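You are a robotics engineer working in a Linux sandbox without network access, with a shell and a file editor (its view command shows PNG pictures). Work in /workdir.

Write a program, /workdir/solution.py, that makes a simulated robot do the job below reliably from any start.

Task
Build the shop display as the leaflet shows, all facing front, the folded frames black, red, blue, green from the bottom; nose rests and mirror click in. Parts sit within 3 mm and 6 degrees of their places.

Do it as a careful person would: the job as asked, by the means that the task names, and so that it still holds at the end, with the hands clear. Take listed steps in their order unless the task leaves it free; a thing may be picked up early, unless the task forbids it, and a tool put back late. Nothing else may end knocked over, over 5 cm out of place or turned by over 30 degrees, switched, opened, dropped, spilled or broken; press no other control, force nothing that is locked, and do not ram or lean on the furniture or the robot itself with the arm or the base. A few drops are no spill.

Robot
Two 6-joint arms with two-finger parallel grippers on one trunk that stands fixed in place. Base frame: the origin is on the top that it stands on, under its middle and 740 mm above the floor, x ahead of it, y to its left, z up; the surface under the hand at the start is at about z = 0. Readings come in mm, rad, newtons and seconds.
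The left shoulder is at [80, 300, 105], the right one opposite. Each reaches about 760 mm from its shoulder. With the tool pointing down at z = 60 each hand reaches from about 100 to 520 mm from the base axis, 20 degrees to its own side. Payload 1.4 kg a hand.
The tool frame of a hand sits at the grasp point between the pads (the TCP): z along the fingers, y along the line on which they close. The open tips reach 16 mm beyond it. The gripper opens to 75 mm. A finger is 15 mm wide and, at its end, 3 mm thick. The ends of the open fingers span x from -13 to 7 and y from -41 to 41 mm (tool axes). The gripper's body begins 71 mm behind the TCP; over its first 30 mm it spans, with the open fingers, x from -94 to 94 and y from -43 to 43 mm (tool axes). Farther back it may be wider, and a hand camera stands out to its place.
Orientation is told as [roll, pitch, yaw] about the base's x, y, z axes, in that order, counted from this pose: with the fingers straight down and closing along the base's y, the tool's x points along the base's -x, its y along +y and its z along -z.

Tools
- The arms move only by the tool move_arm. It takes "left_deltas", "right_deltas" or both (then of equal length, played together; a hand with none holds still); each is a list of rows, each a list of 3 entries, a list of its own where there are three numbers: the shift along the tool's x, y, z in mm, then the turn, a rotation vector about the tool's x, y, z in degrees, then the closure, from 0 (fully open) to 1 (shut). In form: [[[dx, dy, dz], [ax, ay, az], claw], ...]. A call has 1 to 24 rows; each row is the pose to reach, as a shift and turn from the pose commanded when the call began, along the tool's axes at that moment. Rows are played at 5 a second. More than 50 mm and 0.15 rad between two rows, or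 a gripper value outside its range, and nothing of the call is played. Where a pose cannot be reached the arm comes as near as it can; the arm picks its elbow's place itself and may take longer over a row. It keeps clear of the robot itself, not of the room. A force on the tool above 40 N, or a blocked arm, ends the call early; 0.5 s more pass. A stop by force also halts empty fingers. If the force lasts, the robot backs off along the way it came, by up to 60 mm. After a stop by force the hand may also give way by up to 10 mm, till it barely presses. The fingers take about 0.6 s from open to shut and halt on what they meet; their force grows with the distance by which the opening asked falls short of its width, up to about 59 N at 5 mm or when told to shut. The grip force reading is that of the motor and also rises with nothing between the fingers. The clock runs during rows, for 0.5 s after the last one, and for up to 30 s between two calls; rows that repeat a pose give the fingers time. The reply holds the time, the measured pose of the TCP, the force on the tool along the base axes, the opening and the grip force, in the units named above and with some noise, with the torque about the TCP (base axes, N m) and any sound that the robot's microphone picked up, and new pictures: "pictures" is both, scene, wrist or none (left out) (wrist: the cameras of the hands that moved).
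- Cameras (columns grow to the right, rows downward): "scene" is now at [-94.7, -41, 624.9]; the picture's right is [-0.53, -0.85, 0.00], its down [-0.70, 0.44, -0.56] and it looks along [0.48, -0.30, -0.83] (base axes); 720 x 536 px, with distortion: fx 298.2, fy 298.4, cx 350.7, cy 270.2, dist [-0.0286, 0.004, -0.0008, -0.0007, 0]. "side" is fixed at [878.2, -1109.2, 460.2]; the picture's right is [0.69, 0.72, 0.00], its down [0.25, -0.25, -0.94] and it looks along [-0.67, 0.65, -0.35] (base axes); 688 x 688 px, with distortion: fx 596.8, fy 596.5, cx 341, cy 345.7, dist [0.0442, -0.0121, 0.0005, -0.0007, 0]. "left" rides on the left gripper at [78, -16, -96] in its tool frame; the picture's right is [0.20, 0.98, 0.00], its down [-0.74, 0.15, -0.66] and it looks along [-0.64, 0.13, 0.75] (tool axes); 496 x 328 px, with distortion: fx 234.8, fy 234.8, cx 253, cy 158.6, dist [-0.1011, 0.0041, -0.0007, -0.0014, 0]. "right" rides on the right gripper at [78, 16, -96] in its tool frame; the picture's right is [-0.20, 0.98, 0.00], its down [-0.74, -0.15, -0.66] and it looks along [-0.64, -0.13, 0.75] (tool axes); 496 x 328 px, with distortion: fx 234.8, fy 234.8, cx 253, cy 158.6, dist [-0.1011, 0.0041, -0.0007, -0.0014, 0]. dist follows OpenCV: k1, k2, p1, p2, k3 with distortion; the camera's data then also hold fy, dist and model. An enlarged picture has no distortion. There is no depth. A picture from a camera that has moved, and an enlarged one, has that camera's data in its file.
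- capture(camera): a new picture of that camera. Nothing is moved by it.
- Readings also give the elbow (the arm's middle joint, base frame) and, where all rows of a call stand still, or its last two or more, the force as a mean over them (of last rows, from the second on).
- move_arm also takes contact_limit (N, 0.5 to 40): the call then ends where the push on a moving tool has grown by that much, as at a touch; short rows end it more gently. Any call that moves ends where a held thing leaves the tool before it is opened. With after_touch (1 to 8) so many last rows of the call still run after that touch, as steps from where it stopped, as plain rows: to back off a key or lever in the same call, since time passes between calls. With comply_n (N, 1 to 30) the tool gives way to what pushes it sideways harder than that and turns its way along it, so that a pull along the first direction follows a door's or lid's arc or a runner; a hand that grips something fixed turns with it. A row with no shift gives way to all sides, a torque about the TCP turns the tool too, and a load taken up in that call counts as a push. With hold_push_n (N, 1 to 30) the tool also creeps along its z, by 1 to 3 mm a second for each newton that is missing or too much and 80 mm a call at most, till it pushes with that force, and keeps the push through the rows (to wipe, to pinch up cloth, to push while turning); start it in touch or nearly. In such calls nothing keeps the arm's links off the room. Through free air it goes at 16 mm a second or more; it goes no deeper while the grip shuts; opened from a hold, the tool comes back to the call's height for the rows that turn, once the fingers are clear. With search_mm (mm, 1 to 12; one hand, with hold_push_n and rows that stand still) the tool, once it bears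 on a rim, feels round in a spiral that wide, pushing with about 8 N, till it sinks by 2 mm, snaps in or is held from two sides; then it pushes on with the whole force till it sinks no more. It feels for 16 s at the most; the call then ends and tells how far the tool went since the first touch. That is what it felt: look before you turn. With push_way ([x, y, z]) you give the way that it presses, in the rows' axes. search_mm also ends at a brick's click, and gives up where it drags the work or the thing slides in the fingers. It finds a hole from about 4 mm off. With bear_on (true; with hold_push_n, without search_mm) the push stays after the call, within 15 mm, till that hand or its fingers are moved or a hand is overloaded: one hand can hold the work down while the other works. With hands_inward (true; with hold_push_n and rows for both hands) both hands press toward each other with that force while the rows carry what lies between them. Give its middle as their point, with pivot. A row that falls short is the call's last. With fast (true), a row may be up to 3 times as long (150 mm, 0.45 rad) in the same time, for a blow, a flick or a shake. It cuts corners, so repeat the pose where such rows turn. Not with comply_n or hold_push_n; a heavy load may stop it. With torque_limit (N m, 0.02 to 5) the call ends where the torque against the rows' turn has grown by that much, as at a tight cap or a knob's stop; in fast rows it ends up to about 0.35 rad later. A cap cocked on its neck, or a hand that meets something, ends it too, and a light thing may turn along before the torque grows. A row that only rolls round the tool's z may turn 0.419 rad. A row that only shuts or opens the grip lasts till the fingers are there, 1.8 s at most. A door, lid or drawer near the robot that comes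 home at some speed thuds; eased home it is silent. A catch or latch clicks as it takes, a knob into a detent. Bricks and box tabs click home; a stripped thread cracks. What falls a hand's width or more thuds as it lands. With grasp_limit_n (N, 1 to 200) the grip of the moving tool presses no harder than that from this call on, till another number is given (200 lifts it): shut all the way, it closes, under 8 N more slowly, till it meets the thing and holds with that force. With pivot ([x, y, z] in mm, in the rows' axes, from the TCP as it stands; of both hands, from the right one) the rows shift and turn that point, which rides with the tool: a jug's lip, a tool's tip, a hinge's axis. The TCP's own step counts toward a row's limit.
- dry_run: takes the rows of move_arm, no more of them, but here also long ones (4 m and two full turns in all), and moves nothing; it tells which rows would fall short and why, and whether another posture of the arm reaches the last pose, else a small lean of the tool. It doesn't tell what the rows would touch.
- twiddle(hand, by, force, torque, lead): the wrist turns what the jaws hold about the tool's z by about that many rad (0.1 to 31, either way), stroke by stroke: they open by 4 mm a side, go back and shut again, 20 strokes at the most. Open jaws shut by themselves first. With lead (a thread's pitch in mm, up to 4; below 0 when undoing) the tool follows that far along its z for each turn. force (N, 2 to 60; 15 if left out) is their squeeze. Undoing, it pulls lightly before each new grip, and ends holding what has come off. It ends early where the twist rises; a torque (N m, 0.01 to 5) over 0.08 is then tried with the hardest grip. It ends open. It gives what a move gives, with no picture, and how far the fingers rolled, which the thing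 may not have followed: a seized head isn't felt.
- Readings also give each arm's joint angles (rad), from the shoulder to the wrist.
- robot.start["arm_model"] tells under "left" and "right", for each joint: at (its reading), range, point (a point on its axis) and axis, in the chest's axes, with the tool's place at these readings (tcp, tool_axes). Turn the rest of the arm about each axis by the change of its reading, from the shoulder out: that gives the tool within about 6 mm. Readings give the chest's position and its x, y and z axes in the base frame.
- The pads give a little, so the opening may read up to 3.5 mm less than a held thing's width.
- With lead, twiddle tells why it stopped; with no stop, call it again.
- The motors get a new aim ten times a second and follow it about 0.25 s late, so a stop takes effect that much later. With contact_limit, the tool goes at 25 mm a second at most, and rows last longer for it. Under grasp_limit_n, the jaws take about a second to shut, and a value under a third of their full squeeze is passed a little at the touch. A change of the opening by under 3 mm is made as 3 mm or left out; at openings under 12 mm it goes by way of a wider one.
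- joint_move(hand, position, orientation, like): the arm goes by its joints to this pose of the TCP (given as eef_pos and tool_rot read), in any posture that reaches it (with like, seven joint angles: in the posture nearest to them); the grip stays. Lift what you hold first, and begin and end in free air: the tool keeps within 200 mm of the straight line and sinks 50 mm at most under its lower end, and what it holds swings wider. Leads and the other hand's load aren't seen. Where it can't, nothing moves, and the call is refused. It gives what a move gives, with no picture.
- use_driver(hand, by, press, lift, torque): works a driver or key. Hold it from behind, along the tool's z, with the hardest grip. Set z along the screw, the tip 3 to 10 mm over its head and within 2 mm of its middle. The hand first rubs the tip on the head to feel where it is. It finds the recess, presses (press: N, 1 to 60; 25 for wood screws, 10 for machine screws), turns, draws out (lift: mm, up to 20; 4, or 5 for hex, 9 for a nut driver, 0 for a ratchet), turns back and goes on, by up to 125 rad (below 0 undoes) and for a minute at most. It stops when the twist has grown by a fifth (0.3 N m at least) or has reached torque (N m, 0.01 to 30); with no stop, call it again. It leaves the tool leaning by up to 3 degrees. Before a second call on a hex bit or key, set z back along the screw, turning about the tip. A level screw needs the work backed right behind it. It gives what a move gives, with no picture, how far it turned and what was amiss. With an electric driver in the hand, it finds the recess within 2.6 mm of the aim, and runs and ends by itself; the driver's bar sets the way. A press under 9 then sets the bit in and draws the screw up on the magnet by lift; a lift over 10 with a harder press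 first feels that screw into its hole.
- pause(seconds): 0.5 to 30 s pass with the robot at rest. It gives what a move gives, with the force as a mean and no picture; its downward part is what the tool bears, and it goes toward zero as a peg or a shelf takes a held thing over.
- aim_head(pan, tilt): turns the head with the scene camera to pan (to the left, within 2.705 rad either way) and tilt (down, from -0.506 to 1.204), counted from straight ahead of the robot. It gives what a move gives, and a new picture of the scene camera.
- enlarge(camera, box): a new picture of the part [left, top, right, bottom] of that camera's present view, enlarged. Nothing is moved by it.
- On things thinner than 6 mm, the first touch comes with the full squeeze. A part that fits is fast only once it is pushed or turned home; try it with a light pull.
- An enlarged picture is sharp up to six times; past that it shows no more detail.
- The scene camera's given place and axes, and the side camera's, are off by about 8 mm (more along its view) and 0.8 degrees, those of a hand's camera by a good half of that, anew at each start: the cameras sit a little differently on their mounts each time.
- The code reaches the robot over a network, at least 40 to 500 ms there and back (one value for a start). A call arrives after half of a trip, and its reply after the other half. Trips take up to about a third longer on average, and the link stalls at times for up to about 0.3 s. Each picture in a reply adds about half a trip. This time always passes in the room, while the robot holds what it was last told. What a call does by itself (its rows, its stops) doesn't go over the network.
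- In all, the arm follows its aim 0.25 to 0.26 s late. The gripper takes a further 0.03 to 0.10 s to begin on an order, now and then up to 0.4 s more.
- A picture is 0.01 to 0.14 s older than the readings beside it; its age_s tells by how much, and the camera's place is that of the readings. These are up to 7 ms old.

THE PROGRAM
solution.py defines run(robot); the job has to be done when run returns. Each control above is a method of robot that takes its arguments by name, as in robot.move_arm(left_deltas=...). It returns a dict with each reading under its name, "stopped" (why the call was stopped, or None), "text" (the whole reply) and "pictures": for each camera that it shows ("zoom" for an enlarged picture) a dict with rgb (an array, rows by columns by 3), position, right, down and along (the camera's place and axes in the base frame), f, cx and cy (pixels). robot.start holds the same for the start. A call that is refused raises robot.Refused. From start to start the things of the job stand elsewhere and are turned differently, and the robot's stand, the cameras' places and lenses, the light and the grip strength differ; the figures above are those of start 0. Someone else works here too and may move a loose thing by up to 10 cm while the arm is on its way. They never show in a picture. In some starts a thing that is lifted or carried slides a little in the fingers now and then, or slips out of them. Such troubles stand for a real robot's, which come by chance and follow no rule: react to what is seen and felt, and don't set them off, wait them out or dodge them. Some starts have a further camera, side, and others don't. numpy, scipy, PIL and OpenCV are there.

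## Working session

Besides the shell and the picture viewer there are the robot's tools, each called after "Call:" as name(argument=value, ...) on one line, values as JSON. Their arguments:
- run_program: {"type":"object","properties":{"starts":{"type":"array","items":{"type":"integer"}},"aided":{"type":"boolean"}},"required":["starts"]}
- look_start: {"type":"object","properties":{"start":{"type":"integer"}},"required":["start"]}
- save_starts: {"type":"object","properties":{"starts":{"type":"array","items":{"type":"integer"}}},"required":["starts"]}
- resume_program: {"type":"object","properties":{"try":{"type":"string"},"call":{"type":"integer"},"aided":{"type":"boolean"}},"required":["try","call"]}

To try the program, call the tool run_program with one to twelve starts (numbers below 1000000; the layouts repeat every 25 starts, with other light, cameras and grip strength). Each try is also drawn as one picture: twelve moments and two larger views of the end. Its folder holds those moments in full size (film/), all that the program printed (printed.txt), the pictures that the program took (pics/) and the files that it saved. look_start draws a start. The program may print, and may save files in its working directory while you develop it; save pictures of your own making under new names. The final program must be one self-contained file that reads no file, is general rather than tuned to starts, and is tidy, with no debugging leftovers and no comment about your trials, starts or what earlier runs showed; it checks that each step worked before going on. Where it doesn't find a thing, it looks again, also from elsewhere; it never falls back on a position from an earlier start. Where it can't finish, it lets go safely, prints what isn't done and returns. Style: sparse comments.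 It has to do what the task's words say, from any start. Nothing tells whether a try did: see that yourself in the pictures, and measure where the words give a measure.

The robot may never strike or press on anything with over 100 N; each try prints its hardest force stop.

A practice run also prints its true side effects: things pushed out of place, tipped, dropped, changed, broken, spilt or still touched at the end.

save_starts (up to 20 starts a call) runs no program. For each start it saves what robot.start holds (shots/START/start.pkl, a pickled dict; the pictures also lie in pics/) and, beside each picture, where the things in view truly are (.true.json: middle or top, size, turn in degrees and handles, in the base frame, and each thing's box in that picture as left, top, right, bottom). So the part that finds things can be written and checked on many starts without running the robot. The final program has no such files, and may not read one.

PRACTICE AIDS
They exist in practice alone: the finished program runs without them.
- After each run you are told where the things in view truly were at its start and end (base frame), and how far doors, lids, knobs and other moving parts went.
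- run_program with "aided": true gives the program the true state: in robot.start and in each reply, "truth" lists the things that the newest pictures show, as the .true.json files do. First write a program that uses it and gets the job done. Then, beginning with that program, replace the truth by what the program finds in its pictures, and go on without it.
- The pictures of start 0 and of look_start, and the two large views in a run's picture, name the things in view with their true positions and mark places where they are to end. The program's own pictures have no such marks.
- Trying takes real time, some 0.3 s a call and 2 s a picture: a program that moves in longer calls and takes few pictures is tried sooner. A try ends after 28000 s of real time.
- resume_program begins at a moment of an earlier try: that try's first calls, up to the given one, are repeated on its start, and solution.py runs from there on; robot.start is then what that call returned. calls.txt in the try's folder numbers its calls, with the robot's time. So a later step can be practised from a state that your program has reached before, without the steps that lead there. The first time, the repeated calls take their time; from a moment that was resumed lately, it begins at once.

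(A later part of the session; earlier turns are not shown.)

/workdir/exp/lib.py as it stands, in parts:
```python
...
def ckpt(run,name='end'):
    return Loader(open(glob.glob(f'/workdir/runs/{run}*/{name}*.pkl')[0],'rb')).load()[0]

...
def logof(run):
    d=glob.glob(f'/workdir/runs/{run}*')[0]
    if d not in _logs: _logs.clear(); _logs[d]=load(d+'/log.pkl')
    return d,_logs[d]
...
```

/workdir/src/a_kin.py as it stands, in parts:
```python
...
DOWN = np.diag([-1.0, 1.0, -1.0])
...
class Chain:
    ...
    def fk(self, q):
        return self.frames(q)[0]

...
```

Call:
run_program(starts=[101,102,103,106,83,84,85,86], aided=true)

```text
start 101: the program ran to its end; ended at 200 s after 93 calls; force stops 0; side effects: none; picture: runs/034_start101/film.png
truly, at the start (base frame, mm): display plinth middle [313.0, -344.0, 10.0], turned 90.0 degrees; stepped side panel middle [283.0, -558.0, 91.0], turned 90.0 degrees; stepped side panel middle [283.0, -502.0, 91.0], turned 90.0 degrees; display shelf middle [420.0, -84.0, 6.0], turned 81.0 degrees; new square frame middle [236.0, -670.0, 21.0], turned 89.0 degrees; display shelf middle [325.0, -82.0, 6.0], turned 88.0 degrees; new oval frame middle [430.0, -654.0, 20.0], turned 90.0 degrees; display shelf middle [262.0, -60.0, 6.0], turned 90.0 degrees; new round frame middle [193.0, -688.0, 23.0], turned 91.0 degrees; display shelf middle [188.0, -67.0, 6.0], turned 93.0 degrees; new square frame middle [331.0, -733.0, 21.0], turned 59.0 degrees; header board middle [115.0, -65.0, 38.0], turned 90.0 degrees; name plate middle [115.0, -685.0, 21.0], turned 90.0 degrees; nose rest middle [205.0, 95.0, 20.0], turned 90.0 degrees; nose rest middle [270.0, 95.0, 20.0], turned 90.0 degrees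; nose rest middle [335.0, 95.0, 20.0], turned 90.0 degrees
truly, at the end (base frame, mm): display plinth middle [288.0, -332.0, 10.0], turned 90.0 degrees; stepped side panel middle [283.0, -558.0, 91.0], turned 90.0 degrees; stepped side panel middle [283.0, -502.0, 91.0], turned 90.0 degrees; display shelf middle [420.0, -84.0, 6.0], turned 81.0 degrees; new square frame middle [236.0, -670.0, 21.0], turned 89.0 degrees; display shelf middle [325.0, -82.0, 6.0], turned 88.0 degrees; new oval frame middle [430.0, -654.0, 20.0], turned 90.0 degrees; display shelf middle [262.0, -60.0, 6.0], turned 90.0 degrees; new round frame middle [193.0, -688.0, 23.0], turned 91.0 degrees; display shelf middle [188.0, -67.0, 6.0], turned 93.0 degrees; new square frame middle [331.0, -733.0, 21.0], turned 59.0 degrees; header board middle [115.0, -65.0, 38.0], turned 90.0 degrees; name plate middle [115.0, -685.0, 21.0], turned 90.0 degrees; nose rest middle [205.0, 95.0, 20.0], turned 90.0 degrees; nose rest middle [270.0, 95.0, 20.0], turned 90.0 degrees; nose rest middle [335.0, 95.0, 20.0], turned 90.0 degrees
trouble: the plinth is not where it was seen
trouble: <<run_path>.Node object at 0x7fd6ad723590>
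trouble: <<run_path>.Node object at 0x7fd6ad723590>
trouble: <<run_path>.Node object at 0x7fd6ad723590>
trouble: <<run_path>.Node object at 0x7fd6ad723590>
trouble: <<run_path>.Node object at 0x7fd6ad723590>
trouble: <<run_path>.Node object at 0x7fd6ad723590>
gave up
not done: panel 1, panel 2, shelf 1, shelf 2, shelf 3, shelf 4, rest 1, rest 2, rest 3, rest 4, plate 1, header 1, mirror 1, frame 1, frame 2, frame 3, frame 4

start 102: the program ran to its end; ended at 1869 s after 1117 calls; force stops 0; side effects: none; picture: runs/034_start102/film.png
truly, at the start (base frame, mm): display plinth middle [272.0, -322.0, 10.0], turned 86.0 degrees; stepped side panel middle [283.0, -558.0, 91.0], turned 90.0 degrees; stepped side panel middle [283.0, -502.0, 91.0], turned 90.0 degrees; display shelf middle [415.0, -53.0, 6.0], turned 81.0 degrees; new square frame middle [235.0, -694.0, 21.0], turned 94.0 degrees; display shelf middle [328.0, -81.0, 6.0], turned 88.0 degrees; new oval frame middle [386.0, -671.0, 20.0], turned 80.0 degrees; display shelf middle [257.0, -40.0, 6.0], turned 89.0 degrees; new round frame middle [165.0, -667.0, 23.0], turned 80.0 degrees; display shelf middle [186.0, -80.0, 6.0], turned 92.0 degrees; new square frame middle [309.0, -719.0, 21.0], turned 101.0 degrees; header board middle [115.0, -65.0, 38.0], turned 90.0 degrees; name plate middle [115.0, -685.0, 21.0], turned 90.0 degrees; nose rest middle [205.0, 95.0, 20.0], turned 90.0 degrees; nose rest middle [270.0, 95.0, 20.0], turned 90.0 degrees; nose rest middle [335.0, 95.0, 20.0], turned 90.0 degrees
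truly, at the end (base frame, mm): display plinth middle [296.0, -339.0, 10.0], turned 91.0 degrees; stepped side panel middle [287.0, -437.0, 95.0], turned 91.0 degrees; stepped side panel middle [283.0, -271.0, 95.0], turned 91.0 degrees; display shelf middle [390.0, -352.0, 42.0], turned 91.0 degrees; new square frame middle [398.0, -351.0, 63.0], turned 91.0 degrees; display shelf middle [332.0, -353.0, 72.0], turned 91.0 degrees; new oval frame middle [340.0, -352.0, 92.0], turned 91.0 degrees; display shelf middle [274.0, -354.0, 102.0], turned 91.0 degrees; new round frame middle [281.0, -355.0, 125.0], turned 91.0 degrees; display shelf middle [216.0, -356.0, 132.0], turned 91.0 degrees; new square frame middle [224.0, -356.0, 153.0], turned 91.0 degrees; header board middle [169.0, -355.0, 194.0], turned 91.0 degrees; name plate middle [429.0, -351.0, 25.0], turned 92.0 degrees; nose rest middle [344.0, -353.0, 78.0], turned 91.0 degrees; nose rest middle [402.0, -351.0, 48.0], turned 91.0 degrees; nose rest middle [228.0, -356.0, 138.0], turned 91.0 degrees
trouble: the shelf is not where it was seen
the display is built

start 103: the program ran to its end; ended at 1909 s after 1057 calls; force stops 0; side effects: none; picture: runs/034_start103/film.png
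truly, at the start (base frame, mm): display plinth middle [308.0, -345.0, 10.0], turned 87.0 degrees; stepped side panel middle [283.0, -558.0, 91.0], turned 90.0 degrees; stepped side panel middle [283.0, -502.0, 91.0], turned 90.0 degrees; display shelf middle [413.0, -79.0, 6.0], turned 92.0 degrees; new square frame middle [183.0, -691.0, 21.0], turned 75.0 degrees; display shelf middle [328.0, -63.0, 6.0], turned 91.0 degrees; new oval frame middle [421.0, -715.0, 20.0], turned 113.0 degrees; display shelf middle [255.0, -45.0, 6.0], turned 94.0 degrees; new round frame middle [237.0, -717.0, 23.0], turned 91.0 degrees; display shelf middle [171.0, -66.0, 6.0], turned 87.0 degrees; new square frame middle [330.0, -725.0, 21.0], turned 106.0 degrees; header board middle [115.0, -65.0, 38.0], turned 90.0 degrees; name plate middle [115.0, -685.0, 21.0], turned 90.0 degrees; nose rest middle [205.0, 95.0, 20.0], turned 90.0 degrees; nose rest middle [270.0, 95.0, 20.0], turned 90.0 degrees; nose rest middle [335.0, 95.0, 20.0], turned 90.0 degrees
truly, at the end (base frame, mm): display plinth middle [308.0, -345.0, 10.0], turned 87.0 degrees; stepped side panel middle [291.0, -442.0, 95.0], turned 87.0 degrees; stepped side panel middle [300.0, -276.0, 95.0], turned 87.0 degrees; display shelf middle [401.0, -366.0, 42.0], turned 87.0 degrees; new square frame middle [408.0, -366.0, 63.0], turned 87.0 degrees; display shelf middle [343.0, -362.0, 72.0], turned 87.0 degrees; new oval frame middle [350.0, -362.0, 92.0], turned 87.0 degrees; display shelf middle [226.0, -355.0, 132.0], turned 87.0 degrees; new round frame middle [292.0, -359.0, 125.0], turned 87.0 degrees; display shelf middle [285.0, -359.0, 102.0], turned 87.0 degrees; new square frame middle [235.0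, -356.0, 153.0], turned 86.0 degrees; header board middle [180.0, -353.0, 194.0], turned 87.0 degrees; name plate middle [439.0, -367.0, 25.0], turned 87.0 degrees; nose rest middle [355.0, -362.0, 78.0], turned 87.0 degrees; nose rest middle [413.0, -366.0, 48.0], turned 87.0 degrees; nose rest middle [238.0, -355.0, 138.0], turned 87.0 degrees
trouble: the shelf is not where it was seen
trouble: the right arm was stopped: stopped in row 4 (right hand): the held thing left the tool; the commanded pose is now the measured one
the display is built

start 106: the program ran to its end; ended at 1700 s after 1049 calls; force stops 0; side effects: none; picture: runs/034_start106/film.png
truly, at the start (base frame, mm): display plinth middle [305.0, -325.0, 10.0], turned 92.0 degrees; stepped side panel middle [283.0, -558.0, 91.0], turned 90.0 degrees; stepped side panel middle [283.0, -502.0, 91.0], turned 90.0 degrees; display shelf middle [403.0, -73.0, 6.0], turned 90.0 degrees; new square frame middle [269.0, -733.0, 21.0], turned 103.0 degrees; display shelf middle [333.0, -79.0, 6.0], turned 88.0 degrees; new oval frame middle [402.0, -738.0, 20.0], turned 96.0 degrees; display shelf middle [256.0, -68.0, 6.0], turned 93.0 degrees; new round frame middle [188.0, -692.0, 23.0], turned 102.0 degrees; display shelf middle [188.0, -60.0, 6.0], turned 90.0 degrees; new square frame middle [363.0, -665.0, 21.0], turned 90.0 degrees; header board middle [115.0, -65.0, 38.0], turned 90.0 degrees; name plate middle [115.0, -685.0, 21.0], turned 90.0 degrees; nose rest middle [205.0, 95.0, 20.0], turned 90.0 degrees; nose rest middle [270.0, 95.0, 20.0], turned 90.0 degrees; nose rest middle [335.0, 95.0, 20.0], turned 90.0 degrees
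truly, at the end (base frame, mm): display plinth middle [305.0, -325.0, 10.0], turned 92.0 degrees; stepped side panel middle [297.0, -423.0, 95.0], turned 92.0 degrees; stepped side panel middle [290.0, -257.0, 95.0], turned 92.0 degrees; display shelf middle [399.0, -337.0, 42.0], turned 92.0 degrees; new square frame middle [407.0, -337.0, 63.0], turned 92.0 degrees; display shelf middle [340.0, -339.0, 72.0], turned 92.0 degrees; new oval frame middle [348.0, -338.0, 92.0], turned 92.0 degrees; display shelf middle [282.0, -341.0, 102.0], turned 92.0 degrees; new round frame middle [290.0, -341.0, 125.0], turned 92.0 degrees; display shelf middle [224.0, -343.0, 132.0], turned 92.0 degrees; new square frame middle [232.0, -342.0, 153.0], turned 92.0 degrees; header board middle [177.0, -342.0, 194.0], turned 92.0 degrees; name plate middle [437.0, -335.0, 25.0], turned 92.0 degrees; nose rest middle [352.0, -338.0, 78.0], turned 92.0 degrees; nose rest middle [411.0, -336.0, 48.0], turned 92.0 degrees; nose rest middle [236.0, -342.0, 138.0], turned 92.0 degrees
trouble: the shelf is not where it was seen
the display is built

start 83: the program ran to its end; ended at 1963 s after 1151 calls; force stops 0; side effects: none; picture: runs/034_start83/film.png
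truly, at the start (base frame, mm): display plinth middle [298.0, -322.0, 10.0], turned 88.0 degrees; stepped side panel middle [283.0, -558.0, 91.0], turned 90.0 degrees; stepped side panel middle [283.0, -502.0, 91.0], turned 90.0 degrees; display shelf middle [429.0, -66.0, 6.0], turned 86.0 degrees; new square frame middle [277.0, -664.0, 21.0], turned 101.0 degrees; display shelf middle [338.0, -68.0, 6.0], turned 87.0 degrees; new oval frame middle [444.0, -627.0, 20.0], turned 86.0 degrees; display shelf middle [261.0, -42.0, 6.0], turned 85.0 degrees; new round frame middle [219.0, -663.0, 23.0], turned 102.0 degrees; display shelf middle [174.0, -38.0, 6.0], turned 90.0 degrees; new square frame middle [354.0, -701.0, 21.0], turned 100.0 degrees; header board middle [115.0, -65.0, 38.0], turned 90.0 degrees; name plate middle [115.0, -685.0, 21.0], turned 90.0 degrees; nose rest middle [205.0, 95.0, 20.0], turned 90.0 degrees; nose rest middle [270.0, 95.0, 20.0], turned 90.0 degrees; nose rest middle [335.0, 95.0, 20.0], turned 90.0 degrees
truly, at the end (base frame, mm): display plinth middle [296.0, -335.0, 10.0], turned 92.0 degrees; stepped side panel middle [287.0, -434.0, 95.0], turned 92.0 degrees; stepped side panel middle [282.0, -268.0, 95.0], turned 92.0 degrees; display shelf middle [390.0, -348.0, 42.0], turned 92.0 degrees; new square frame middle [398.0, -348.0, 63.0], turned 92.0 degrees; display shelf middle [332.0, -350.0, 72.0], turned 92.0 degrees; new oval frame middle [340.0, -350.0, 92.0], turned 92.0 degrees; display shelf middle [274.0, -351.0, 102.0], turned 92.0 degrees; new round frame middle [282.0, -351.0, 125.0], turned 92.0 degrees; display shelf middle [216.0, -353.0, 132.0], turned 92.0 degrees; new square frame middle [223.0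, -352.0, 153.0], turned 93.0 degrees; header board middle [169.0, -356.0, 194.0], turned 92.0 degrees; name plate middle [429.0, -346.0, 25.0], turned 92.0 degrees; nose rest middle [344.0, -349.0, 78.0], turned 92.0 degrees; nose rest middle [402.0, -347.0, 48.0], turned 92.0 degrees; nose rest middle [228.0, -352.0, 138.0], turned 91.0 degrees
the display is built

start 84: the program ran to its end; ended at 1188 s after 683 calls; force stops 0; side effects: cd rest3 on the floor; picture: runs/034_start84/film.png
truly, at the start (base frame, mm): display plinth middle [266.0, -331.0, 10.0], turned 89.0 degrees; stepped side panel middle [283.0, -558.0, 91.0], turned 90.0 degrees; stepped side panel middle [283.0, -502.0, 91.0], turned 90.0 degrees; display shelf middle [410.0, -67.0, 6.0], turned 96.0 degrees; new square frame middle [261.0, -698.0, 21.0], turned 71.0 degrees; display shelf middle [329.0, -76.0, 6.0], turned 85.0 degrees; new oval frame middle [420.0, -723.0, 20.0], turned 85.0 degrees; display shelf middle [256.0, -74.0, 6.0], turned 92.0 degrees; new round frame middle [185.0, -686.0, 23.0], turned 94.0 degrees; display shelf middle [188.0, -82.0, 6.0], turned 91.0 degrees; new square frame middle [362.0, -673.0, 21.0], turned 77.0 degrees; header board middle [115.0, -65.0, 38.0], turned 90.0 degrees; name plate middle [115.0, -685.0, 21.0], turned 90.0 degrees; nose rest middle [205.0, 95.0, 20.0], turned 90.0 degrees; nose rest middle [270.0, 95.0, 20.0], turned 90.0 degrees; nose rest middle [335.0, 95.0, 20.0], turned 90.0 degrees
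truly, at the end (base frame, mm): display plinth middle [297.0, -341.0, 10.0], turned 91.0 degrees; stepped side panel middle [287.0, -440.0, 95.0], turned 91.0 degrees; stepped side panel middle [284.0, -274.0, 95.0], turned 91.0 degrees; display shelf middle [390.0, -355.0, 42.0], turned 91.0 degrees; new square frame middle [261.0, -698.0, 21.0], turned 71.0 degrees; display shelf middle [332.0, -356.0, 72.0], turned 91.0 degrees; new oval frame middle [420.0, -723.0, 20.0], turned 85.0 degrees; display shelf middle [217.0, -358.0, 132.0], turned 91.0 degrees; new round frame middle [185.0, -686.0, 23.0], turned 94.0 degrees; display shelf middle [274.0, -357.0, 102.0], turned 91.0 degrees; new square frame middle [362.0, -673.0, 21.0], turned 77.0 degrees; header board middle [115.0, -65.0, 38.0], turned 90.0 degrees; name plate middle [115.0, -685.0, 21.0], turned 90.0 degrees; nose rest middle [344.0, -355.0, 78.0], turned 90.0 degrees; nose rest middle [402.0, -355.0, 48.0], turned 90.0 degrees; nose rest middle [335.0, 95.0, 20.0], turned 90.0 degrees
trouble: the shelf is not where it was seen
trouble: the shelf is not where it was seen
trouble: the right arm was stopped: stopped in row 15 (right hand): the held thing left the tool; the commanded pose is now the measured one
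trouble: could not find: rest
trouble: could not find: rest
gave up
not done: rest 3, rest 4, plate 1, header 1, mirror 1, frame 1, frame 2, frame 3, frame 4

start 85: the program ran to its end; ended at 2115 s after 1291 calls; force stops 0; side effects: none; picture: runs/034_start85/film.png
truly, at the start (base frame, mm): display plinth middle [276.0, -339.0, 10.0], turned 94.0 degrees; stepped side panel middle [283.0, -558.0, 91.0], turned 90.0 degrees; stepped side panel middle [283.0, -502.0, 91.0], turned 90.0 degrees; display shelf middle [417.0, -81.0, 6.0], turned 82.0 degrees; new square frame middle [267.0, -687.0, 21.0], turned 73.0 degrees; display shelf middle [338.0, -42.0, 6.0], turned 91.0 degrees; new oval frame middle [439.0, -638.0, 20.0], turned 91.0 degrees; display shelf middle [269.0, -80.0, 6.0], turned 95.0 degrees; new round frame middle [205.0, -679.0, 23.0], turned 98.0 degrees; display shelf middle [177.0, -83.0, 6.0], turned 95.0 degrees; new square frame middle [358.0, -699.0, 21.0], turned 110.0 degrees; header board middle [115.0, -65.0, 38.0], turned 90.0 degrees; name plate middle [115.0, -685.0, 21.0], turned 90.0 degrees; nose rest middle [205.0, 95.0, 20.0], turned 90.0 degrees; nose rest middle [270.0, 95.0, 20.0], turned 90.0 degrees; nose rest middle [335.0, 95.0, 20.0], turned 90.0 degrees
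truly, at the end (base frame, mm): display plinth middle [300.0, -336.0, 10.0], turned 95.0 degrees; stepped side panel middle [296.0, -435.0, 95.0], turned 95.0 degrees; stepped side panel middle [282.0, -269.0, 95.0], turned 95.0 degrees; display shelf middle [394.0, -343.0, 42.0], turned 95.0 degrees; new square frame middle [402.0, -342.0, 63.0], turned 94.0 degrees; display shelf middle [336.0, -348.0, 72.0], turned 95.0 degrees; new oval frame middle [344.0, -347.0, 92.0], turned 95.0 degrees; display shelf middle [279.0, -352.0, 102.0], turned 95.0 degrees; new round frame middle [286.0, -351.0, 125.0], turned 95.0 degrees; display shelf middle [221.0, -358.0, 132.0], turned 95.0 degrees; new square frame middle [229.0, -357.0, 153.0], turned 95.0 degrees; header board middle [174.0, -360.0, 194.0], turned 95.0 degrees; name plate middle [433.0, -340.0, 25.0], turned 95.0 degrees; nose rest middle [348.0, -347.0, 78.0], turned 95.0 degrees; nose rest middle [406.0, -342.0, 48.0], turned 95.0 degrees; nose rest middle [233.0, -357.0, 138.0], turned 94.0 degrees
trouble: the header does not sit well
trouble: the mirror does not go in
trouble: the header is not where it was put
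the display is built

start 86: the program ran to its end; ended at 2739 s after 1458 calls; force stops 1, the hardest at 40 N; side effects: none; picture: runs/034_start86/film.png
truly, at the start (base frame, mm): display plinth middle [285.0, -345.0, 10.0], turned 89.0 degrees; stepped side panel middle [283.0, -558.0, 91.0], turned 90.0 degrees; stepped side panel middle [283.0, -502.0, 91.0], turned 90.0 degrees; display shelf middle [432.0, -50.0, 6.0], turned 87.0 degrees; new square frame middle [308.0, -711.0, 21.0], turned 93.0 degrees; display shelf middle [340.0, -110.0, 6.0], turned 95.0 degrees; new oval frame middle [416.0, -703.0, 20.0], turned 118.0 degrees; display shelf middle [259.0, -69.0, 6.0], turned 92.0 degrees; new round frame middle [203.0, -668.0, 23.0], turned 83.0 degrees; display shelf middle [195.0, -48.0, 6.0], turned 90.0 degrees; new square frame middle [271.0, -738.0, 21.0], turned 93.0 degrees; header board middle [115.0, -65.0, 38.0], turned 90.0 degrees; name plate middle [115.0, -685.0, 21.0], turned 90.0 degrees; nose rest middle [205.0, 95.0, 20.0], turned 90.0 degrees; nose rest middle [270.0, 95.0, 20.0], turned 90.0 degrees; nose rest middle [335.0, 95.0, 20.0], turned 90.0 degrees
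truly, at the end (base frame, mm): display plinth middle [303.0, -345.0, 10.0], turned 91.0 degrees; stepped side panel middle [290.0, -277.0, 95.0], turned 91.0 degrees; stepped side panel middle [293.0, -443.0, 95.0], turned 91.0 degrees; display shelf middle [396.0, -359.0, 42.0], turned 91.0 degrees; new square frame middle [404.0, -359.0, 63.0], turned 91.0 degrees; display shelf middle [281.0, -361.0, 102.0], turned 91.0 degrees; new oval frame middle [347.0, -360.0, 92.0], turned 91.0 degrees; display shelf middle [339.0, -360.0, 72.0], turned 91.0 degrees; new round frame middle [288.0, -361.0, 125.0], turned 91.0 degrees; display shelf middle [222.0, -362.0, 132.0], turned 91.0 degrees; new square frame middle [231.0, -363.0, 153.0], turned 91.0 degrees; header board middle [175.0, -362.0, 194.0], turned 91.0 degrees; name plate middle [436.0, -358.0, 25.0], turned 91.0 degrees; nose rest middle [351.0, -359.0, 78.0], turned 91.0 degrees; nose rest middle [408.0, -358.0, 48.0], turned 91.0 degrees; nose rest middle [234.0, -362.0, 138.0], turned 91.0 degrees
trouble: the shelf is not where it was seen
trouble: the shelf is not where it was seen
trouble: the mirror does not go in
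trouble: the mirror does not go in
trouble: the mirror does not go in
the display is built
```

```bash
cd /workdir && python exp/sum.py 034
```

```text
## 034_start101
 [0 expectstri] [0 calibrate] [18 panel0] !40 the plinth is not where it was seen! 
  FAIL 45 recover>seek>confirm>loosen: KeyError: <Node object at 0x7fd6ad723590> !45 <<run_path>.Node object at 0x7fd6ad723590>! 
  FAIL 50 recover>seek>confirm>loosen: KeyError: <Node object at 0x7fd6ad723590> !50 <<run_path>.Node object at 0x7fd6ad723590>! 
  FAIL 55 recover>seek>confirm>loosen: KeyError: <Node object at 0x7fd6ad723590> !55 <<run_path>.Node object at 0x7fd6ad723590>! 
  FAIL 60 recover>seek>confirm>loosen: KeyError: <Node object at 0x7fd6ad723590> !60 <<run_path>.Node object at 0x7fd6ad723590>! 
  FAIL 65 recover>seek>confirm>loosen: KeyError: <Node object at 0x7fd6ad723590> !65 <<run_path>.Node object at 0x7fd6ad723590>! 
  FAIL 70 recover>seek>confirm>loosen: KeyError: <Node object at 0x7fd6ad723590> !70 <<run_path>.Node object at 0x7fd6ad723590>!  {70 GAVE UP} hs
## 034_start102
 [0 expectstri] [0 calibrate] [18 panel0]hs [54 panel1]hDDDDDDDs [120 shelf0] !129 the shelf is not where it was seen!  {134 found 0 shelf [ 409.31 -109.8 0.92] -9.90} hs
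[178 shelf1]hs [215 shelf2]hs [262 shelf3]hs [299 rest0]hpppS [343 rest1]hppppS [388 rest2]hppppps {446 tamp} ppppp [466 rest3]hppppS [514 expectblac] [514 plate0] {550 found 1 black [ 232.77 -695.75 -0. ] 2.97}  {551 found 1 red [ 384.86 -676.18 -0.01] -10.73}  {558 found 1 green [ 306.63 -722.26 0.01] 9.92}  {566 found 2 blue [ 163.33 -669.39 -0. ] -10.30} hs
[618 stage0] [618 stage1] Rhs [659 stage2] [659 stage3] [659 header0]hhhhhs [776 mirror0]hpppppppS [833 frame0]hhs [907 frame1]hs [954 frame2]hhhs [1020 frame3]hhhs
[1092 inspectfra]True 0.90 0.22 [1097 inspectfra]True 1.01 0.38 [1102 inspectfra]True 1.21 0.98 [1107 inspectfra]True 0.68 0.12 [1112 inspecthea]True 1.31 0.50
## 034_start103
 [0 expectstri] [0 calibrate] [18 panel0]hhs [73 panel1]hs [112 shelf0] !125 the shelf is not where it was seen!  {130 found 0 shelf [402.61 -37.57 0.68] 1.70} hs
[171 shelf1]hs [209 shelf2]hs [247 shelf3]hs [283 rest0]hppS [330 rest1]hppppS [378 rest2]hppppS [421 rest3]hppppps {477 tamp} ppppppp !500 the right arm was stopped: stopped in row 4 (right hand): the held thi! hppppps {550 tamp} ppp
[568 expectblac] [568 plate0] {597 found 1 black [ 192.47 -692.11 -0. ] -15.09}  {598 found 1 blue [ 246.75 -717.06 -0. ] 1.02}  {600 found 1 green [ 339.31 -724.93 0.02] 15.37} hhs
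[661 stage0] [661 stage1] [661 stage2] [661 stage3] Rhs [699 header0]hhs [768 mirror0]hppS [824 frame0]hs [873 frame1]hs [928 frame2]hs [971 frame3]hhs
[1032 inspectfra]True 0.57 0.19 [1037 inspectfra]True 0.68 0.28 [1042 inspectfra]True 0.57 0.72 [1047 inspectfra]True 0.79 0.51 [1052 inspecthea]True 0.68 0.48
## 034_start106
 [0 expectstri] [0 calibrate] [18 panel0]hs [57 panel1]hs [96 shelf0]hs [134 shelf1]hs [172 shelf2] !180 the shelf is not where it was seen!  {197 found 1 shelf [336.04 -54.44 -1.63] 1.18} hs
[241 shelf3]hs [280 rest0]hppppS [323 rest1]hppS [370 rest2]hhppS [441 rest3]hpppps {498 tamp} ppp [516 expectblac] [516 plate0] {551 found 1 black [ 272. -735.25 -0. ] 12.29}  {553 found 1 red [ 405.14 -741.74 -0.01] 5.76}  {554 found 1 blue [ 191.39 -694.36 0.02] 11.44}  {555 found 1 green [ 366.69 -668.92 -0.02] -0.06} hs
[599 stage0] [599 stage1] Rhs [641 stage2] [641 stage3] [641 header0]hhhs [735 mirror0]hppS [787 frame0]hs [834 frame1]hhs [892 frame2]hs [946 frame3]hhhs
[1024 inspectfra]True 0.56 0.23 [1029 inspectfra]True 0.86 0.29 [1034 inspectfra]True 0.90 0.39 [1039 inspectfra]True 0.39 0.40 [1044 inspecthea]True 0.33 1.06
## 034_start83
 [0 expectstri] [0 calibrate] [18 panel0]hhs [70 panel1]hDDDDs [126 shelf0]hs [167 shelf1]hhs [228 shelf2]hs [272 shelf3]hs [310 rest0]hpppppS [360 rest1]hppS
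[408 rest2]hppS [462 rest3]hppppS [507 expectblac] [507 plate0] {542 found 1 black [ 284.56 -667.9 0.01] 10.64}  {543 found 1 red [ 453.62 -634.61 -0.01] -4.84}  {544 found 1 blue [ 226.65 -665.71 -0. ] 11.10}  {545 found 1 green [ 360.89 -706.49 0. ] 9.12} hs
[588 stage0] [588 stage1] Rhs [628 stage2] [628 stage3] [628 header0]hhhhhs[-0.1,-1.9,-0.1|-0.2,-0.4,-0.1],1.00, [772 mirror0]hhhhhhhhhpppS [918 frame0]hs
[983 frame1]hs [1031 frame2]hs [1080 frame3]hs [1126 inspectfra]True 0.56 0.32 [1131 inspectfra]True 0.66 0.40 [1136 inspectfra]True 1.05 0.58 [1141 inspectfra]True 1.02 1.04
[1146 inspecthea]True 1.82 0.38
## 034_start84
 [0 expectstri] [0 calibrate] [18 panel0]?hs [84 panel1]hDDDDDDDDs [152 shelf0]hs [201 shelf1]hs [242 shelf2] !250 the shelf is not where it was seen!  {258 found 0 shelf [187.76 -82.27 1.33] 0.08} hs
[298 shelf3] !306 the shelf is not where it was seen!  {323 found 1 shelf [ 292.69 -116.92 -0.52] 1.31} ?hs [376 rest0]hpppS [418 rest1]hpppppS [460 rest2] !483 the right arm was stopped: stopped in row 15 (right hand): the held th!  !584 could not find: rest!  !681 could not find: rest!  {681 GAVE UP} 
## 034_start85
 [0 expectstri] [0 calibrate] [18 panel0]hs [55 panel1]hDDDDDDDs [125 shelf0]hs [173 shelf1]hs [213 shelf2]hs [249 shelf3]hs [286 rest0]hpppppS [335 rest1]hppppS
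[376 rest2]hpppS [418 rest3]hppS [461 expectblac] [461 plate0] {496 found 1 black [ 259.13 -691.34 0.01] -17.99}  {497 found 1 red [ 433.25 -646.07 -0.01] -0.58}  {498 found 1 blue [ 197.53 -679.8 0.02] 6.72}  {499 found 1 green [ 350.12 -703.43 0.01] 19.04} hhs
[566 stage0] [566 stage1] Rhs [604 stage2] [604 stage3] [604 header0]hhhhs[0.1,-2.1,-0.2|-0.4,-0.3,-0.3],1.00, !709 the header does not sit well! hhhs [769 mirror0]hhhhhhhhh !904 the mirror does not go in! hhpppS
[952 frame0]hs [996 frame1]hhs [1051 frame2]hs [1092 frame3]hhhhhs [1194 inspectfra]True 0.41 0.43 [1199 inspectfra]True 0.97 0.37 [1204 inspectfra]True 0.89 0.82
[1209 inspectfra]True 0.78 0.50 [1214 inspecthea]False 0.59 0.44 !1221 the header is not where it was put! hhs
## 034_start86
 [0 expectstri] [0 calibrate] {12 found 1 rack [ 292.34 -523.16 0.02] 0.97}  [26 panel0]hs [63 panel1]hhDDDDDs [142 shelf0]hs [183 shelf1] !191 the shelf is not where it was seen!  {196 found 0 shelf [259.68 -66.67 0.97] 2.74} hs
[237 shelf2] !245 the shelf is not where it was seen!  {262 found 1 shelf [412.9 -74.13 0.04] 13.00} hs [301 shelf3]hs [339 rest0]hpppS [392 rest1]hppppS
[432 rest2]hppppS [492 rest3]hpppps {546 tamp} pppp [567 expectblac] [567 plate0] {602 found 1 black [ 317.81 -710.76 -0. ] 2.81}  {607 found 1 red [ 425.01 -700.51 -0.03] 28.50}  {609 found 1 blue [ 211.78 -668.66 -0.01] -6.63}  {610 found 1 green [ 280.11 -737.32 0.01] 3.49} hs
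[654 stage0] [654 stage1] [654 stage2] [654 stage3] [654 header0]hhs [727 mirror0]hhhhhhhhh !860 the mirror does not go in! hhhhhhhhh !983 the mirror does not go in! hhhhhhhhh !1097 the mirror does not go in! hhhhhhhhhpppS
[1229 frame0]hs [1279 frame1]hs [1326 frame2]hs [1370 frame3]hhs [1433 inspectfra]True 0.61 0.24 [1438 inspectfra]True 0.75 0.27 [1443 inspectfra]True 1.12 0.40
[1448 inspectfra]True 1.04 0.53 [1453 inspecthea]True 0.88 0.40
```

```bash
cd /workdir && cat exp/say.sh; exp/say.sh 034_start86 727 1230 | cut -c1-220 | grep -v "look" | head -120
```

```text
#!/bin/bash
# say.sh RUN [from] : compact log; looks show only the least firm bodies
python - "$@" <<'P'
import sys,glob,re
d=glob.glob('/workdir/runs/%s*'%sys.argv[1])[0]; a=int(sys.argv[2]) if len(sys.argv)>2 else 0; b=int(sys.argv[3]) if len(sys.argv)>3 else 9999
cur=''; n=0
for l in open(d+'/say.txt'):
    w=l.split()
    if w and w[0].isdigit(): n=int(w[0])
    if not a<=n<=b: continue
    if len(w)>2 and w[1] in('plan','grasp'): cur=w[2][:6]
    if len(w)>1 and w[1]=='look':
        it=re.findall(r'(\w+) ?:(\d+)/(\d+)',l)
        print(n,'  look',' '.join('%s:%s/%s'%i for i in it if int(i[1])<50 or (i[0]==cur and cur not in('shelf','rest','panel'))))
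    else: print(l.rstrip()[:200])
P
727 seated header [-0.2 -0.1 0.7 | -0.3 -0.4 0.0] 1.00
727 == 19 install mirror 0
727 plan mirror 7.00 [140.62  94.65  13.57]
740 grasp mirror [0.3 0.5 0.3 | 0.5 0.5 -0.6]
741 closed 8.20
745 held [-1.0 -1.2 1.1 | -0.3 0.2 0.1]
761 hover 0 [0. 0.] [2.2 1.1 1.7 | 0.2 0.3 -0.5] [0.46 0.46 0.58]
764 dipped [ 0.78 -0.03 -0.89] [-0.5  0.1  1.8]
772 hover 0 [-0.5  0. ] [1.9 1.9 0.9 | 0.3 0.0 -0.7] [0.45 0.48 0.57]
775 dipped [-0.45 -1.12 -1.02] [-0.6  3.8  0.4]
785 hover 0 [-0.5   0.25] [0.1 2.9 -0.8 | 0.2 -0.2 -1.0] [0.51 0.48 0.56]
787 dipped [-1.08 -1.15 -0.89] [-0.2  2.1  1.8]
800 hover 0 [-0.5   0.25] [0.8 3.3 -0.1 | 0.2 -0.2 -1.2] [0.56 0.53 0.56]
803 dipped [ 0.02 -0.4  -1.06] [-0.5  2.4  1.1]
811 hover 0 [-0.5  0.5] [2.0 3.0 0.4 | 0.3 -0.2 -1.1] [0.48 0.46 0.53]
814 dipped [-0.38 -0.43 -0.9 ] [-0.5  1.2  2.3]
821 hover 0 [-0.25  0.75] [1.6 3.3 -0.4 | 0.3 -0.3 -1.2] [0.47 0.45 0.53]
824 dipped [-0.55  0.14 -1.09] [-1.6  2.4  1.1]
833 hover 0 [0.25 1.  ] [0.3 2.9 -1.2 | 0.2 -0.5 -1.1] [0.49 0.49 0.53]
836 dipped [ 0.16  0.22 -0.86] [-0.2  1.7  1. ]
844 hover 0 [0.   1.25] [2.2 2.1 -0.2 | 0.6 -0.3 -0.5] [0.5  0.48 0.54]
847 dipped [ 0.72  1.31 -0.94] [-0.6  2.3  1.3]
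854 hover 0 [-0.5   1.25] [1.6 3.8 -0.6 | 0.4 -0.4 -1.1] [0.47 0.46 0.53]
857 dipped [ 0.11  1.05 -1.05] [-0.6  2.3  1.2]
860 trouble the mirror does not go in
882 hover 0 [0. 0.] [0.8 1.1 1.6 | -0.1 0.5 -0.6] [0.5  0.46 0.6 ]
885 dipped [ 0.41 -0.59 -0.92] [0.  0.8 2.4]
893 hover 0 [-0.25  0.25] [-1.0 2.4 -0.6 | -0.2 -0.0 -1.0] [0.45 0.46 0.61]
896 dipped [-0.19 -0.63 -0.67] [-1.5  2.1  1.9]
903 hover 0 [0.   0.75] [-0.2 1.9 -0.3 | -0.2 0.1 -1.0] [0.46 0.47 0.6 ]
906 dipped [-0.04  0.44 -0.47] [-2.3  3.9 -0.5]
912 hover 0 [-1.    0.25] [0.8 3.0 0.6 | -0.2 0.2 -1.4] [0.45 0.46 0.61]
915 dipped [-1.36 -1.01 -0.69] [-2.7  3.8  1.1]
927 hover 0 [-1.    0.25] [-0.0 2.4 -0.3 | 0.1 -0.1 -0.6] [0.49 0.52 0.63]
930 dipped [-0.96 -1.17 -0.72] [-0.8  5.   1.5]
937 hover 0 [-1.    0.25] [0.2 2.7 -0.9 | 0.2 -0.2 -0.7] [0.45 0.49 0.59]
940 dipped [-0.65 -0.49 -0.6 ] [-1.3  4.1  1.1]
954 hover 0 [0.75 0.75] [0.9 1.8 2.0 | 0.5 0.3 -0.4] [0.44 0.45 0.55]
957 dipped [ 0.48 -0.22 -0.73] [-1.7  2.7  0.5]
963 hover 0 [-0.75  0.75] [-0.8 3.8 -0.7 | 0.5 -0.1 -0.9] [0.45 0.46 0.52]
966 dipped [-0.84 -0.06 -0.85] [-0.1  1.2  1. ]
978 hover 0 [0.5 1. ] [0.1 2.3 0.9 | 0.5 0.1 -0.5] [0.47 0.49 0.54]
981 dipped [ 1.29  0.22 -0.77] [-0.5  3.5  0.1]
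983 trouble the mirror does not go in
999 hover 0 [0. 0.] [0.2 1.6 1.0 | -0.1 0.4 -0.7] [0.47 0.46 0.61]
1002 dipped [-0.14 -0.26 -0.55] [-1.2  2.6  0.8]
1013 hover 0 [0. 1.] [-0.6 1.9 0.7 | -0.1 0.4 -0.8] [0.45 0.5  0.61]
1016 dipped [ 0.44  0.61 -0.67] [-1.2  2.8  1.2]
1021 hover 0 [-0.75  0.5 ] [-1.4 3.1 -0.7 | -0.3 0.2 -1.3] [0.46 0.47 0.61]
1024 dipped [-0.96  0.18 -0.43] [-0.5  2.1  0.8]
1033 hover 0 [ 0.5  -0.75] [0.7 1.8 0.6 | -0.2 0.4 -1.0] [0.52 0.54 0.64]
1036 dipped [ 0.45 -0.46 -0.58] [-0.8  2.1  1. ]
1043 hover 0 [-0.5  1. ] [-1.0 2.0 -0.1 | 0.4 0.2 -0.4] [0.5  0.51 0.63]
1046 dipped [-1.38  0.13 -0.48] [-1.   2.5  1. ]
1053 hover 0 [-0.25  1.  ] [-0.9 1.9 0.9 | 0.4 0.3 -0.4] [0.47 0.48 0.63]
1056 dipped [-0.2   0.49 -0.5 ] [-0.1  1.3  0.7]
1062 hover 0 [-0.5  -1.25] [-0.1 2.2 1.1 | 0.4 0.3 -0.6] [0.46 0.48 0.58]
1065 dipped [ 0.31 -3.67 -0.14] [-0.8  3.3  0.6]
1074 hover 0 [-0.5  -1.25] [0.3 2.1 0.1 | 0.3 0.2 -0.7] [0.43 0.49 0.56]
1077 dipped [-0.59 -2.52 -0.76] [-1.9  5.   0.6]
1091 hover 0 [-0.5  -1.25] [-0.4 2.4 0.6 | 0.3 0.2 -0.7] [0.43 0.48 0.56]
1094 dipped [ 0.42 -4.02 -0.39] [-1.6  4.5 -1.7]
1097 trouble the mirror does not go in
1107 hover 0 [0. 0.] [0.3 -0.3 1.4 | 0.4 0.3 0.2] [0.43 0.49 0.57]
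1110 dipped [ 0.48 -0.61 -1.09] [-1.   2.6  0.8]
1129 hover 0 [-0.25  0.25] [0.3 0.5 0.2 | 0.4 0.1 0.2] [0.43 0.49 0.58]
1132 dipped [ 0.12  0.31 -0.69] [-1.2  2.6  0.8]
1142 hover 0 [-0.75 -0.25] [0.3 0.4 1.2 | 0.3 0.3 -0.1] [0.43 0.47 0.59]
1145 dipped [-1.06 -1.26 -0.24] [-0.4  2.7  0.9]
1151 hover 0 [-0.75  0.  ] [-1.2 0.6 0.4 | 0.4 0.2 0.2] [0.45 0.5  0.6 ]
1153 dipped [-1.16 -0.88 -0.77] [-0.9  4.1 -1.9]
1167 hover 0 [-0.75  0.5 ] [2.0 0.5 0.6 | 0.4 0.7 -0.3] [0.58 0.6  0.66]
1170 dipped [-2.08  2.49 -0.47] [-0.5  4.2  0.8]
1181 hover 0 [-0.75  0.5 ] [-1.2 0.3 1.7 | 0.5 0.6 0.0] [0.47 0.48 0.62]
1184 dipped [-0.72 -0.17 -0.39] [-0.6  2.6  0.9]
1194 hover 0 [-0.5  1. ] [-2.1 0.8 0.7 | 0.4 0.4 0.1] [0.45 0.49 0.6 ]
1197 dipped [-0.53  0.17 -0.42] [-1.4  3.   0.3]
1206 hover 0 [0.75 0.75] [-2.0 -0.1 1.2 | 0.4 0.6 0.4] [0.45 0.47 0.61]
1209 dipped [ 0.4   0.31 -0.39] [0.  2.2 0.7]
1219 hover 0 [0.  1.5] [-2.6 0.1 1.4 | 0.4 0.7 0.6] [0.46 0.46 0.61]
1222 dipped [ 1.75 -0.68 -6.33] [-0.4  3.3 -1.3]
1223 lowered [2.2 -1.3 3.4 | -0.1 -0.3 0.1] [ 1.1 -3.3  1.7]
1224 press 14 [ 202.56 -234.04  196.33] [ 0.1  1.4 -1.6]
1225 press 20 [ 202.42 -234.15  196.29] [ 0.3  0.3 -1.8]
1226 press 26 [ 202.67 -234.15  195.14] [ 0.  -0.2 -2.3] snap
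1229 seated mirror [0.0 0.0 0.0 | 0.0 0.0 0.0] 1.00 snap
1229 == 20 install frame 0
1229 plan black 7.00 [ 318.73 -712.23    0.03]
```

```bash
cd /workdir && exp/say.sh 034_start84 460 500 | cut -c1-220; cat exp/lib.py exp/tr.py exp/lk.py exp/replay.py
```

```text
460 seated rest [0.0 0.0 0.0 | 0.0 0.0 0.0] 1.00 snap
460 == 10 install rest 2
460 plan rest 6.00 [402.62  91.59  13.54]
467   look 
475   look 
476 grasp rest [-0.3 -0.3 -0.2 | -0.2 -0.1 0.2]
477 closed 19.30
482   look 
482 held [0.3 0.1 -0.7 | 0.2 0.4 -0.4]
483 trouble the right arm was stopped: stopped in row 15 (right hand): the held thing left the tool; the commanded pose is now the measured one
from util import *
import glob as _g
for _f in sorted(_g.glob('/workdir/src/[a-z]_*.py')): exec(compile(open(_f).read(),_f,'exec'))
_s=open('/workdir/exp/vis.py').read(); exec(_s[_s.index('def rectify'):])
class Still:
    class Refused(Exception): pass
    def __init__(s,k): s.start=pickle.load(open(f'/workdir/shots/{k}/start.pkl','rb'))
class Rep:
    def __init__(s,L): s.start=dict(L[0]['r'],pictures={p['kind']:p for p in pics(L[:1])})
def at(rig,L,n):
    r=[e['r'] for e in L if e['n']<=n and 'right_eef_pos' in e['r']][-1]
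    for a in rig.arms: a.read(r)
def why(arm,q,width,load=None,but=()):
    rig=arm.rig; names=['upper','fore','wrist','hand','f1','f2','load']
    B=[b for b in rig.bodies() if b not in but and b not in arm.links and arm.hand not in b.line()]
    O=[(b.name,b.placed()) for b in B]+[('pole',(POLE,np.eye(4))),('behind',(BEHIND,np.eye(4)))]
    out=[]
    for n,p in zip(names,arm.outline(q,width,load)):
        d0=distance([p],[],30); out.append((d0,n,'bench'))
        out+=[(d,n,m) for m,o in O for d in [distance([p],[o],30)] if d<d0]
    return 'm%.2f(J%d) '%(arm.chain.margin(q),1+np.minimum(q-arm.chain.low,arm.chain.high-q).argmin())+' '.join('%s-%s:%.1f'%(n,m,d) for d,n,m in sorted(out)[:4] if d<22)
_s=open('/workdir/exp/dev.py').read(); LOG={}
exec(_s[_s.index('class Logged'):_s.index('import json')]); exec(_s[_s.index('class Saver'):_s.index('def run(')])
def ckpt(run,name='end'):
    return Loader(open(glob.glob(f'/workdir/runs/{run}*/{name}*.pkl')[0],'rb')).load()[0]

_logs={}
def logof(run):
    d=glob.glob(f'/workdir/runs/{run}*')[0]
    if d not in _logs: _logs.clear(); _logs[d]=load(d+'/log.pkl')
    return d,_logs[d]
def state(run,n):
    """rig, views, shown as they were before the look that ended with call n"""
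    d,L=logof(run)
    rig,views,shown=Loader(open(f'{d}/state_{n:04d}.pkl','rb')).load()
    for v in views:
        v.rgb=pics([e for e in L if e['n']==v.n and e['r']['pictures']])[0]['rgb']; v.smooth=cv2.GaussianBlur(v.rgb.astype(np.float32),(0,0),0.8)
    return rig,views,shown
def states(run): return sorted(int(f[-8:-4]) for f in glob.glob(logof(run)[0]+'/state_*.pkl'))
def drawn(fit,views,h=480):
    ims=[]
    for v in views:
        im=v.rgb.copy()
        for m in fit.marks:
            if m.view is v:
                for p,g in zip(v.project(apply(m.body.world(),m.local()))[0],getattr(m,'good',[1]*len(m.edge))):
                    cv2.circle(im,tuple(np.round(p*16).astype(int).tolist()),12,(0,255,255) if g else (255,0,255),-1,cv2.LINE_AA,4)
        ims.append(cv2.resize(im,(int(im.shape[1]*h/im.shape[0]),h),interpolation=cv2.INTER_CUBIC))
    return np.hstack(ims)
def told(fit): return ' '.join('%s:%d,%d/%d'%(b.name[:6],100*fit.firmness(b),100*fit.share(b),fit.laid(b)) for b in fit.support if fit.laid(b)>10)
"""tr.py RUN a b name: calls with stops, sounds and changes in the true place of the named things"""
from util import *
import sys
L=load(glob.glob(f'/workdir/runs/{sys.argv[1]}*/log.pkl')[0])
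a,b=int(sys.argv[2]),int(sys.argv[3]); names=sys.argv[4].split(','); side=sys.argv[5] if len(sys.argv)>5 else 'right'
seen=set(); by={e['n']:e['kw']['by'] for e in L if e['name']=='aims'}
for e in L:
    if e['name']=='aims': continue
    r=e['r']; t=r.get('truth') or []; t=t['things'] if isinstance(t,dict) else t
    now={(x['name'].split()[-2 if 'frame' in x['name'] else -1],tuple(int(v) for v in x.get('centre',x.get('top'))),int(x.get('yaw',0))-90) for x in t if any(n in x['name'] for n in names)}
    new=now-seen; seen|=now
    if a<=e['n']<=b and (new or r.get('stopped') or r.get('heard') or (len(sys.argv)>6 and side+'_eef_pos' in r)):
        print(e['n'],by.get(e['n'],e['name'])[:6],'t%.1f'%r.get('clock',0),*(([int(v) for v in r[side+'_eef_pos']],r[side+'_opening']) if side+'_eef_pos' in r else ()),*new,(r.get('stopped') or '')[:60],r.get('heard') or '')
import cv2,numpy as np,sys,glob
d=glob.glob(f'/workdir/runs/{sys.argv[1]}*')[0]
ims=[cv2.imread(f'{d}/look_{int(n):04d}.jpg') for n in sys.argv[2:]]
w=max(i.shape[1] for i in ims)
cv2.imwrite('/workdir/tmp/m.png',np.vstack([cv2.copyMakeBorder(i,0,0,0,w-i.shape[1],0) for i in ims]))
from lib import *
class Done(Exception): pass
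class Replay:
    class Refused(Exception): pass
    def __init__(s,L,n,last=10**9): s.L={e['n']:e for e in L if e['name']!='aims'}; s.n=n; s.last=last
    def __getattr__(s,name):
        def call(**kw):
            s.n+=1
            if s.n>s.last or s.n not in s.L: raise Done
            e=s.L[s.n]
            if e['name']!=name or (name=='enlarge' and np.abs(np.subtract(kw['box'],e['kw']['box'])).max()>3): print('DIVERGED',s.n,name,kw.get('box'),e['name'],e['kw'].get('box')); raise Done
            return dict(e['r'],pictures={c:dict(p,rgb=cv2.imdecode(p['rgb'],1)) for c,p in e['r']['pictures'].items()})
        return call
def resume(run,k,last=10**9):
    d,L=logof(run); f=glob.glob(d+'/ckpt_%02d_*'%k)[0]
    job,first,n=Loader(open(f,'rb')).load(); job.rig.robot=Replay(L,n,last); return job
```

```bash
cd /workdir/exp && python tr.py 034_start84 476 500 rest right all; python - <<'E'
from lib import *
d,L=logof('034_start84')
job=ckpt('034_start84','ckpt_10')
arm=job.right
for e in L:
    if e['n'] in (482,483) and e['name']=='aims':
        print(e['n'],e['kw']['by'])
        for i,q in enumerate(e['kw']['aims']): print(i+1,arm.chain.fk(q)[:3,3].round(), np.degrees(Rotation.from_matrix(arm.chain.fk(q)[:3,:3]@DOWN).as_euler('xyz')).round())
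    if e['n']==483 and e['name']!='aims': print(e['r']['text'][:900])
E
```

```text
476 slide t906.9 [395, 96, 36] 31.0  
477 grip t909.1 [395, 96, 36] 19.3  
478 slide t911.5 [396, 97, 52] 19.3  
479 pause t912.8 [396, 97, 52] 19.3  
483 follow t918.9 [191, 15, 404] 0.0 stopped in row 15 (right hand): the held thing left the tool thud, thud
484 pause t920.6 [191, 15, 404] 0.0  
485 joint_ t921.6 [191, 15, 404] 0.0  
486 grip t923.2 [191, 15, 404] 19.9  
487 grip t924.8 [191, 15, 404] 31.0  
488 slide t927.5 [183, 9, 418] 31.0  
498 follow t940.3 [176, -22, 150] 31.0  
499 pause t941.5 [176, -22, 150] 31.0  
clock: 918.9
left_eef_pos: [313.7, 406.9, 204.8]
left_tool_rot: [-0.004, -0.246, 0.398]
left_wrist_force: [-0.4, 0.0, 0.6]
left_wrist_torque: [0.02, 0.0, -0.02]
left_opening: 75.0
left_gripper_force: 0.0
left_joint angles: [-0.401, 0.0, 0.0, 1.491, 1.405, 1.566, -0.003]
left_elbow: [77.9, 308.1, 369.0]
right_eef_pos: [191.2, 15.1, 404.6]
right_tool_rot: [0.749, -0.549, -0.206]
right_wrist_force: [0.9, -0.9, -1.8]
right_wrist_torque: [0.0, -0.05, -0.03]
right_opening: 0.0
right_gripper_force: 42.4
right_joint angles: [1.196, 0.038, 0.0, 0.785, 1.45, 1.836, 1.058]
right_elbow: [71.0, -272.0, 368.9]
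right joints allow a turn about the tool's z of: [0.873, -0.349]
chest position: [-0.0, -0.0, 105.0]
chest axes: [[1.0, 0.0, 0.0], [0.0, 1.0, 0.0], [0.0, 0.0, 1.0]]
head pan, tilt: [-0.478, 1.0]
heard: thud, thud
stopped in row 15 (right hand): the held thing left the tool; the commanded pose is
483 follow
1 [387. 107.  89.] [  5. -27.   1.]
2 [375. 111. 118.] [  7. -28.  -0.]
3 [354. 113. 164.] [ 12. -30.  -2.]
4 [327. 109. 213.] [ 17. -31.  -3.]
5 [295.  99. 267.] [ 23. -32.  -5.]
6 [259.  79. 317.] [ 30. -32.  -8.]
7 [224.  52. 362.] [ 36. -32.  -9.]
8 [190.  18. 401.] [ 43. -31. -11.]
9 [162. -15. 428.] [ 48. -30. -12.]
10 [151. -31. 439.] [ 50. -29. -13.]
11 [147. -36. 441.] [ 51. -29. -13.]
12 [161. -33. 432.] [ 49. -31. -13.]
13 [174. -38. 423.] [ 47. -32. -12.]
14 [197. -47. 407.] [ 43. -35. -11.]
15 [222. -62. 388.] [ 37. -37. -10.]
16 [246. -80. 368.] [ 32. -38.  -8.]
17 [ 267. -102.  347.] [ 27. -39.  -6.]
18 [ 285. -126.  326.] [ 22. -39.  -4.]
19 [ 300. -153.  305.] [ 17. -39.  -1.]
20 [ 311. -181.  283.] [ 13. -38.   0.]
21 [ 318. -210.  262.] [  9. -37.   2.]
22 [ 320. -240.  240.] [  6. -35.   3.]
23 [ 319. -269.  217.] [  3. -33.   4.]
24 [ 314. -298.  195.] [  1. -32.   5.]
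25 [ 304. -324.  173.] [ -0. -30.   5.]
26 [ 295. -342.  156.] [ -1. -29.   5.]
27 [ 288. -354.  144.] [ -2. -28.   5.]
28 [ 284. -360.  138.] [ -2. -27.   5.]
29 [ 284. -360.  138.] [ -2. -27.   5.]
30 [ 284. -359.  140.] [ -2. -27.   5.]
```

```bash
cd /workdir/exp && ls ../runs/034_start86/look_07[5-9]* ../runs/034_start86/look_12[0-2]* && python lk.py 034_start86 760 1218 && grep -E "^(760|1218) " ../runs/034_start86/say.txt
```

```text
../runs/034_start86/look_0750.jpg
../runs/034_start86/look_0758.jpg
../runs/034_start86/look_0761.jpg
../runs/034_start86/look_0772.jpg
../runs/034_start86/look_0784.jpg
../runs/034_start86/look_0797.jpg
../runs/034_start86/look_1206.jpg
../runs/034_start86/look_1218.jpg[ WARN:0@0.007] global loadsave.cpp:275 findDecoder imread_('/workdir/runs/034_start86/look_0760.jpg'): can't open/read file: check file path/integrity
Traceback (most recent call last):
  File "/workdir/exp/lk.py", line 4, in <module>
    w=max(i.shape[1] for i in ims)
  File "/workdir/exp/lk.py", line 4, in <genexpr>
    w=max(i.shape[1] for i in ims)
          ^^^^^^^
AttributeError: 'NoneType' object has no attribute 'shape'
```

```bash
cd /workdir/exp && python lk.py 034_start86 761 1218 && grep -E "^(750|758|761|1218) " ../runs/034_start86/say.txt
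```

```text
750   look 1.0s mirror:81/77 rest:78/11 plinth:68/180 shelf:98/98 header:93/120 panel:94/127 shelf:100/35 shelf:75/12 shelf:75/20
758   look 1.0s mirror:71/70 plinth:68/173 shelf:99/103 header:94/124 panel:97/130 shelf:91/38 shelf:79/18
761   look 1.0s mirror:71/73 plinth:63/174 shelf:98/105 header:94/124 panel:96/133 shelf:97/40 shelf:79/18
761 hover 0 [0. 0.] [2.2 1.1 1.7 | 0.2 0.3 -0.5] [0.46 0.46 0.58]
1218   look 1.0s mirror:72/65 plinth:74/172 shelf:95/93 header:95/121 panel:98/121 shelf:93/33 shelf:68/15
```

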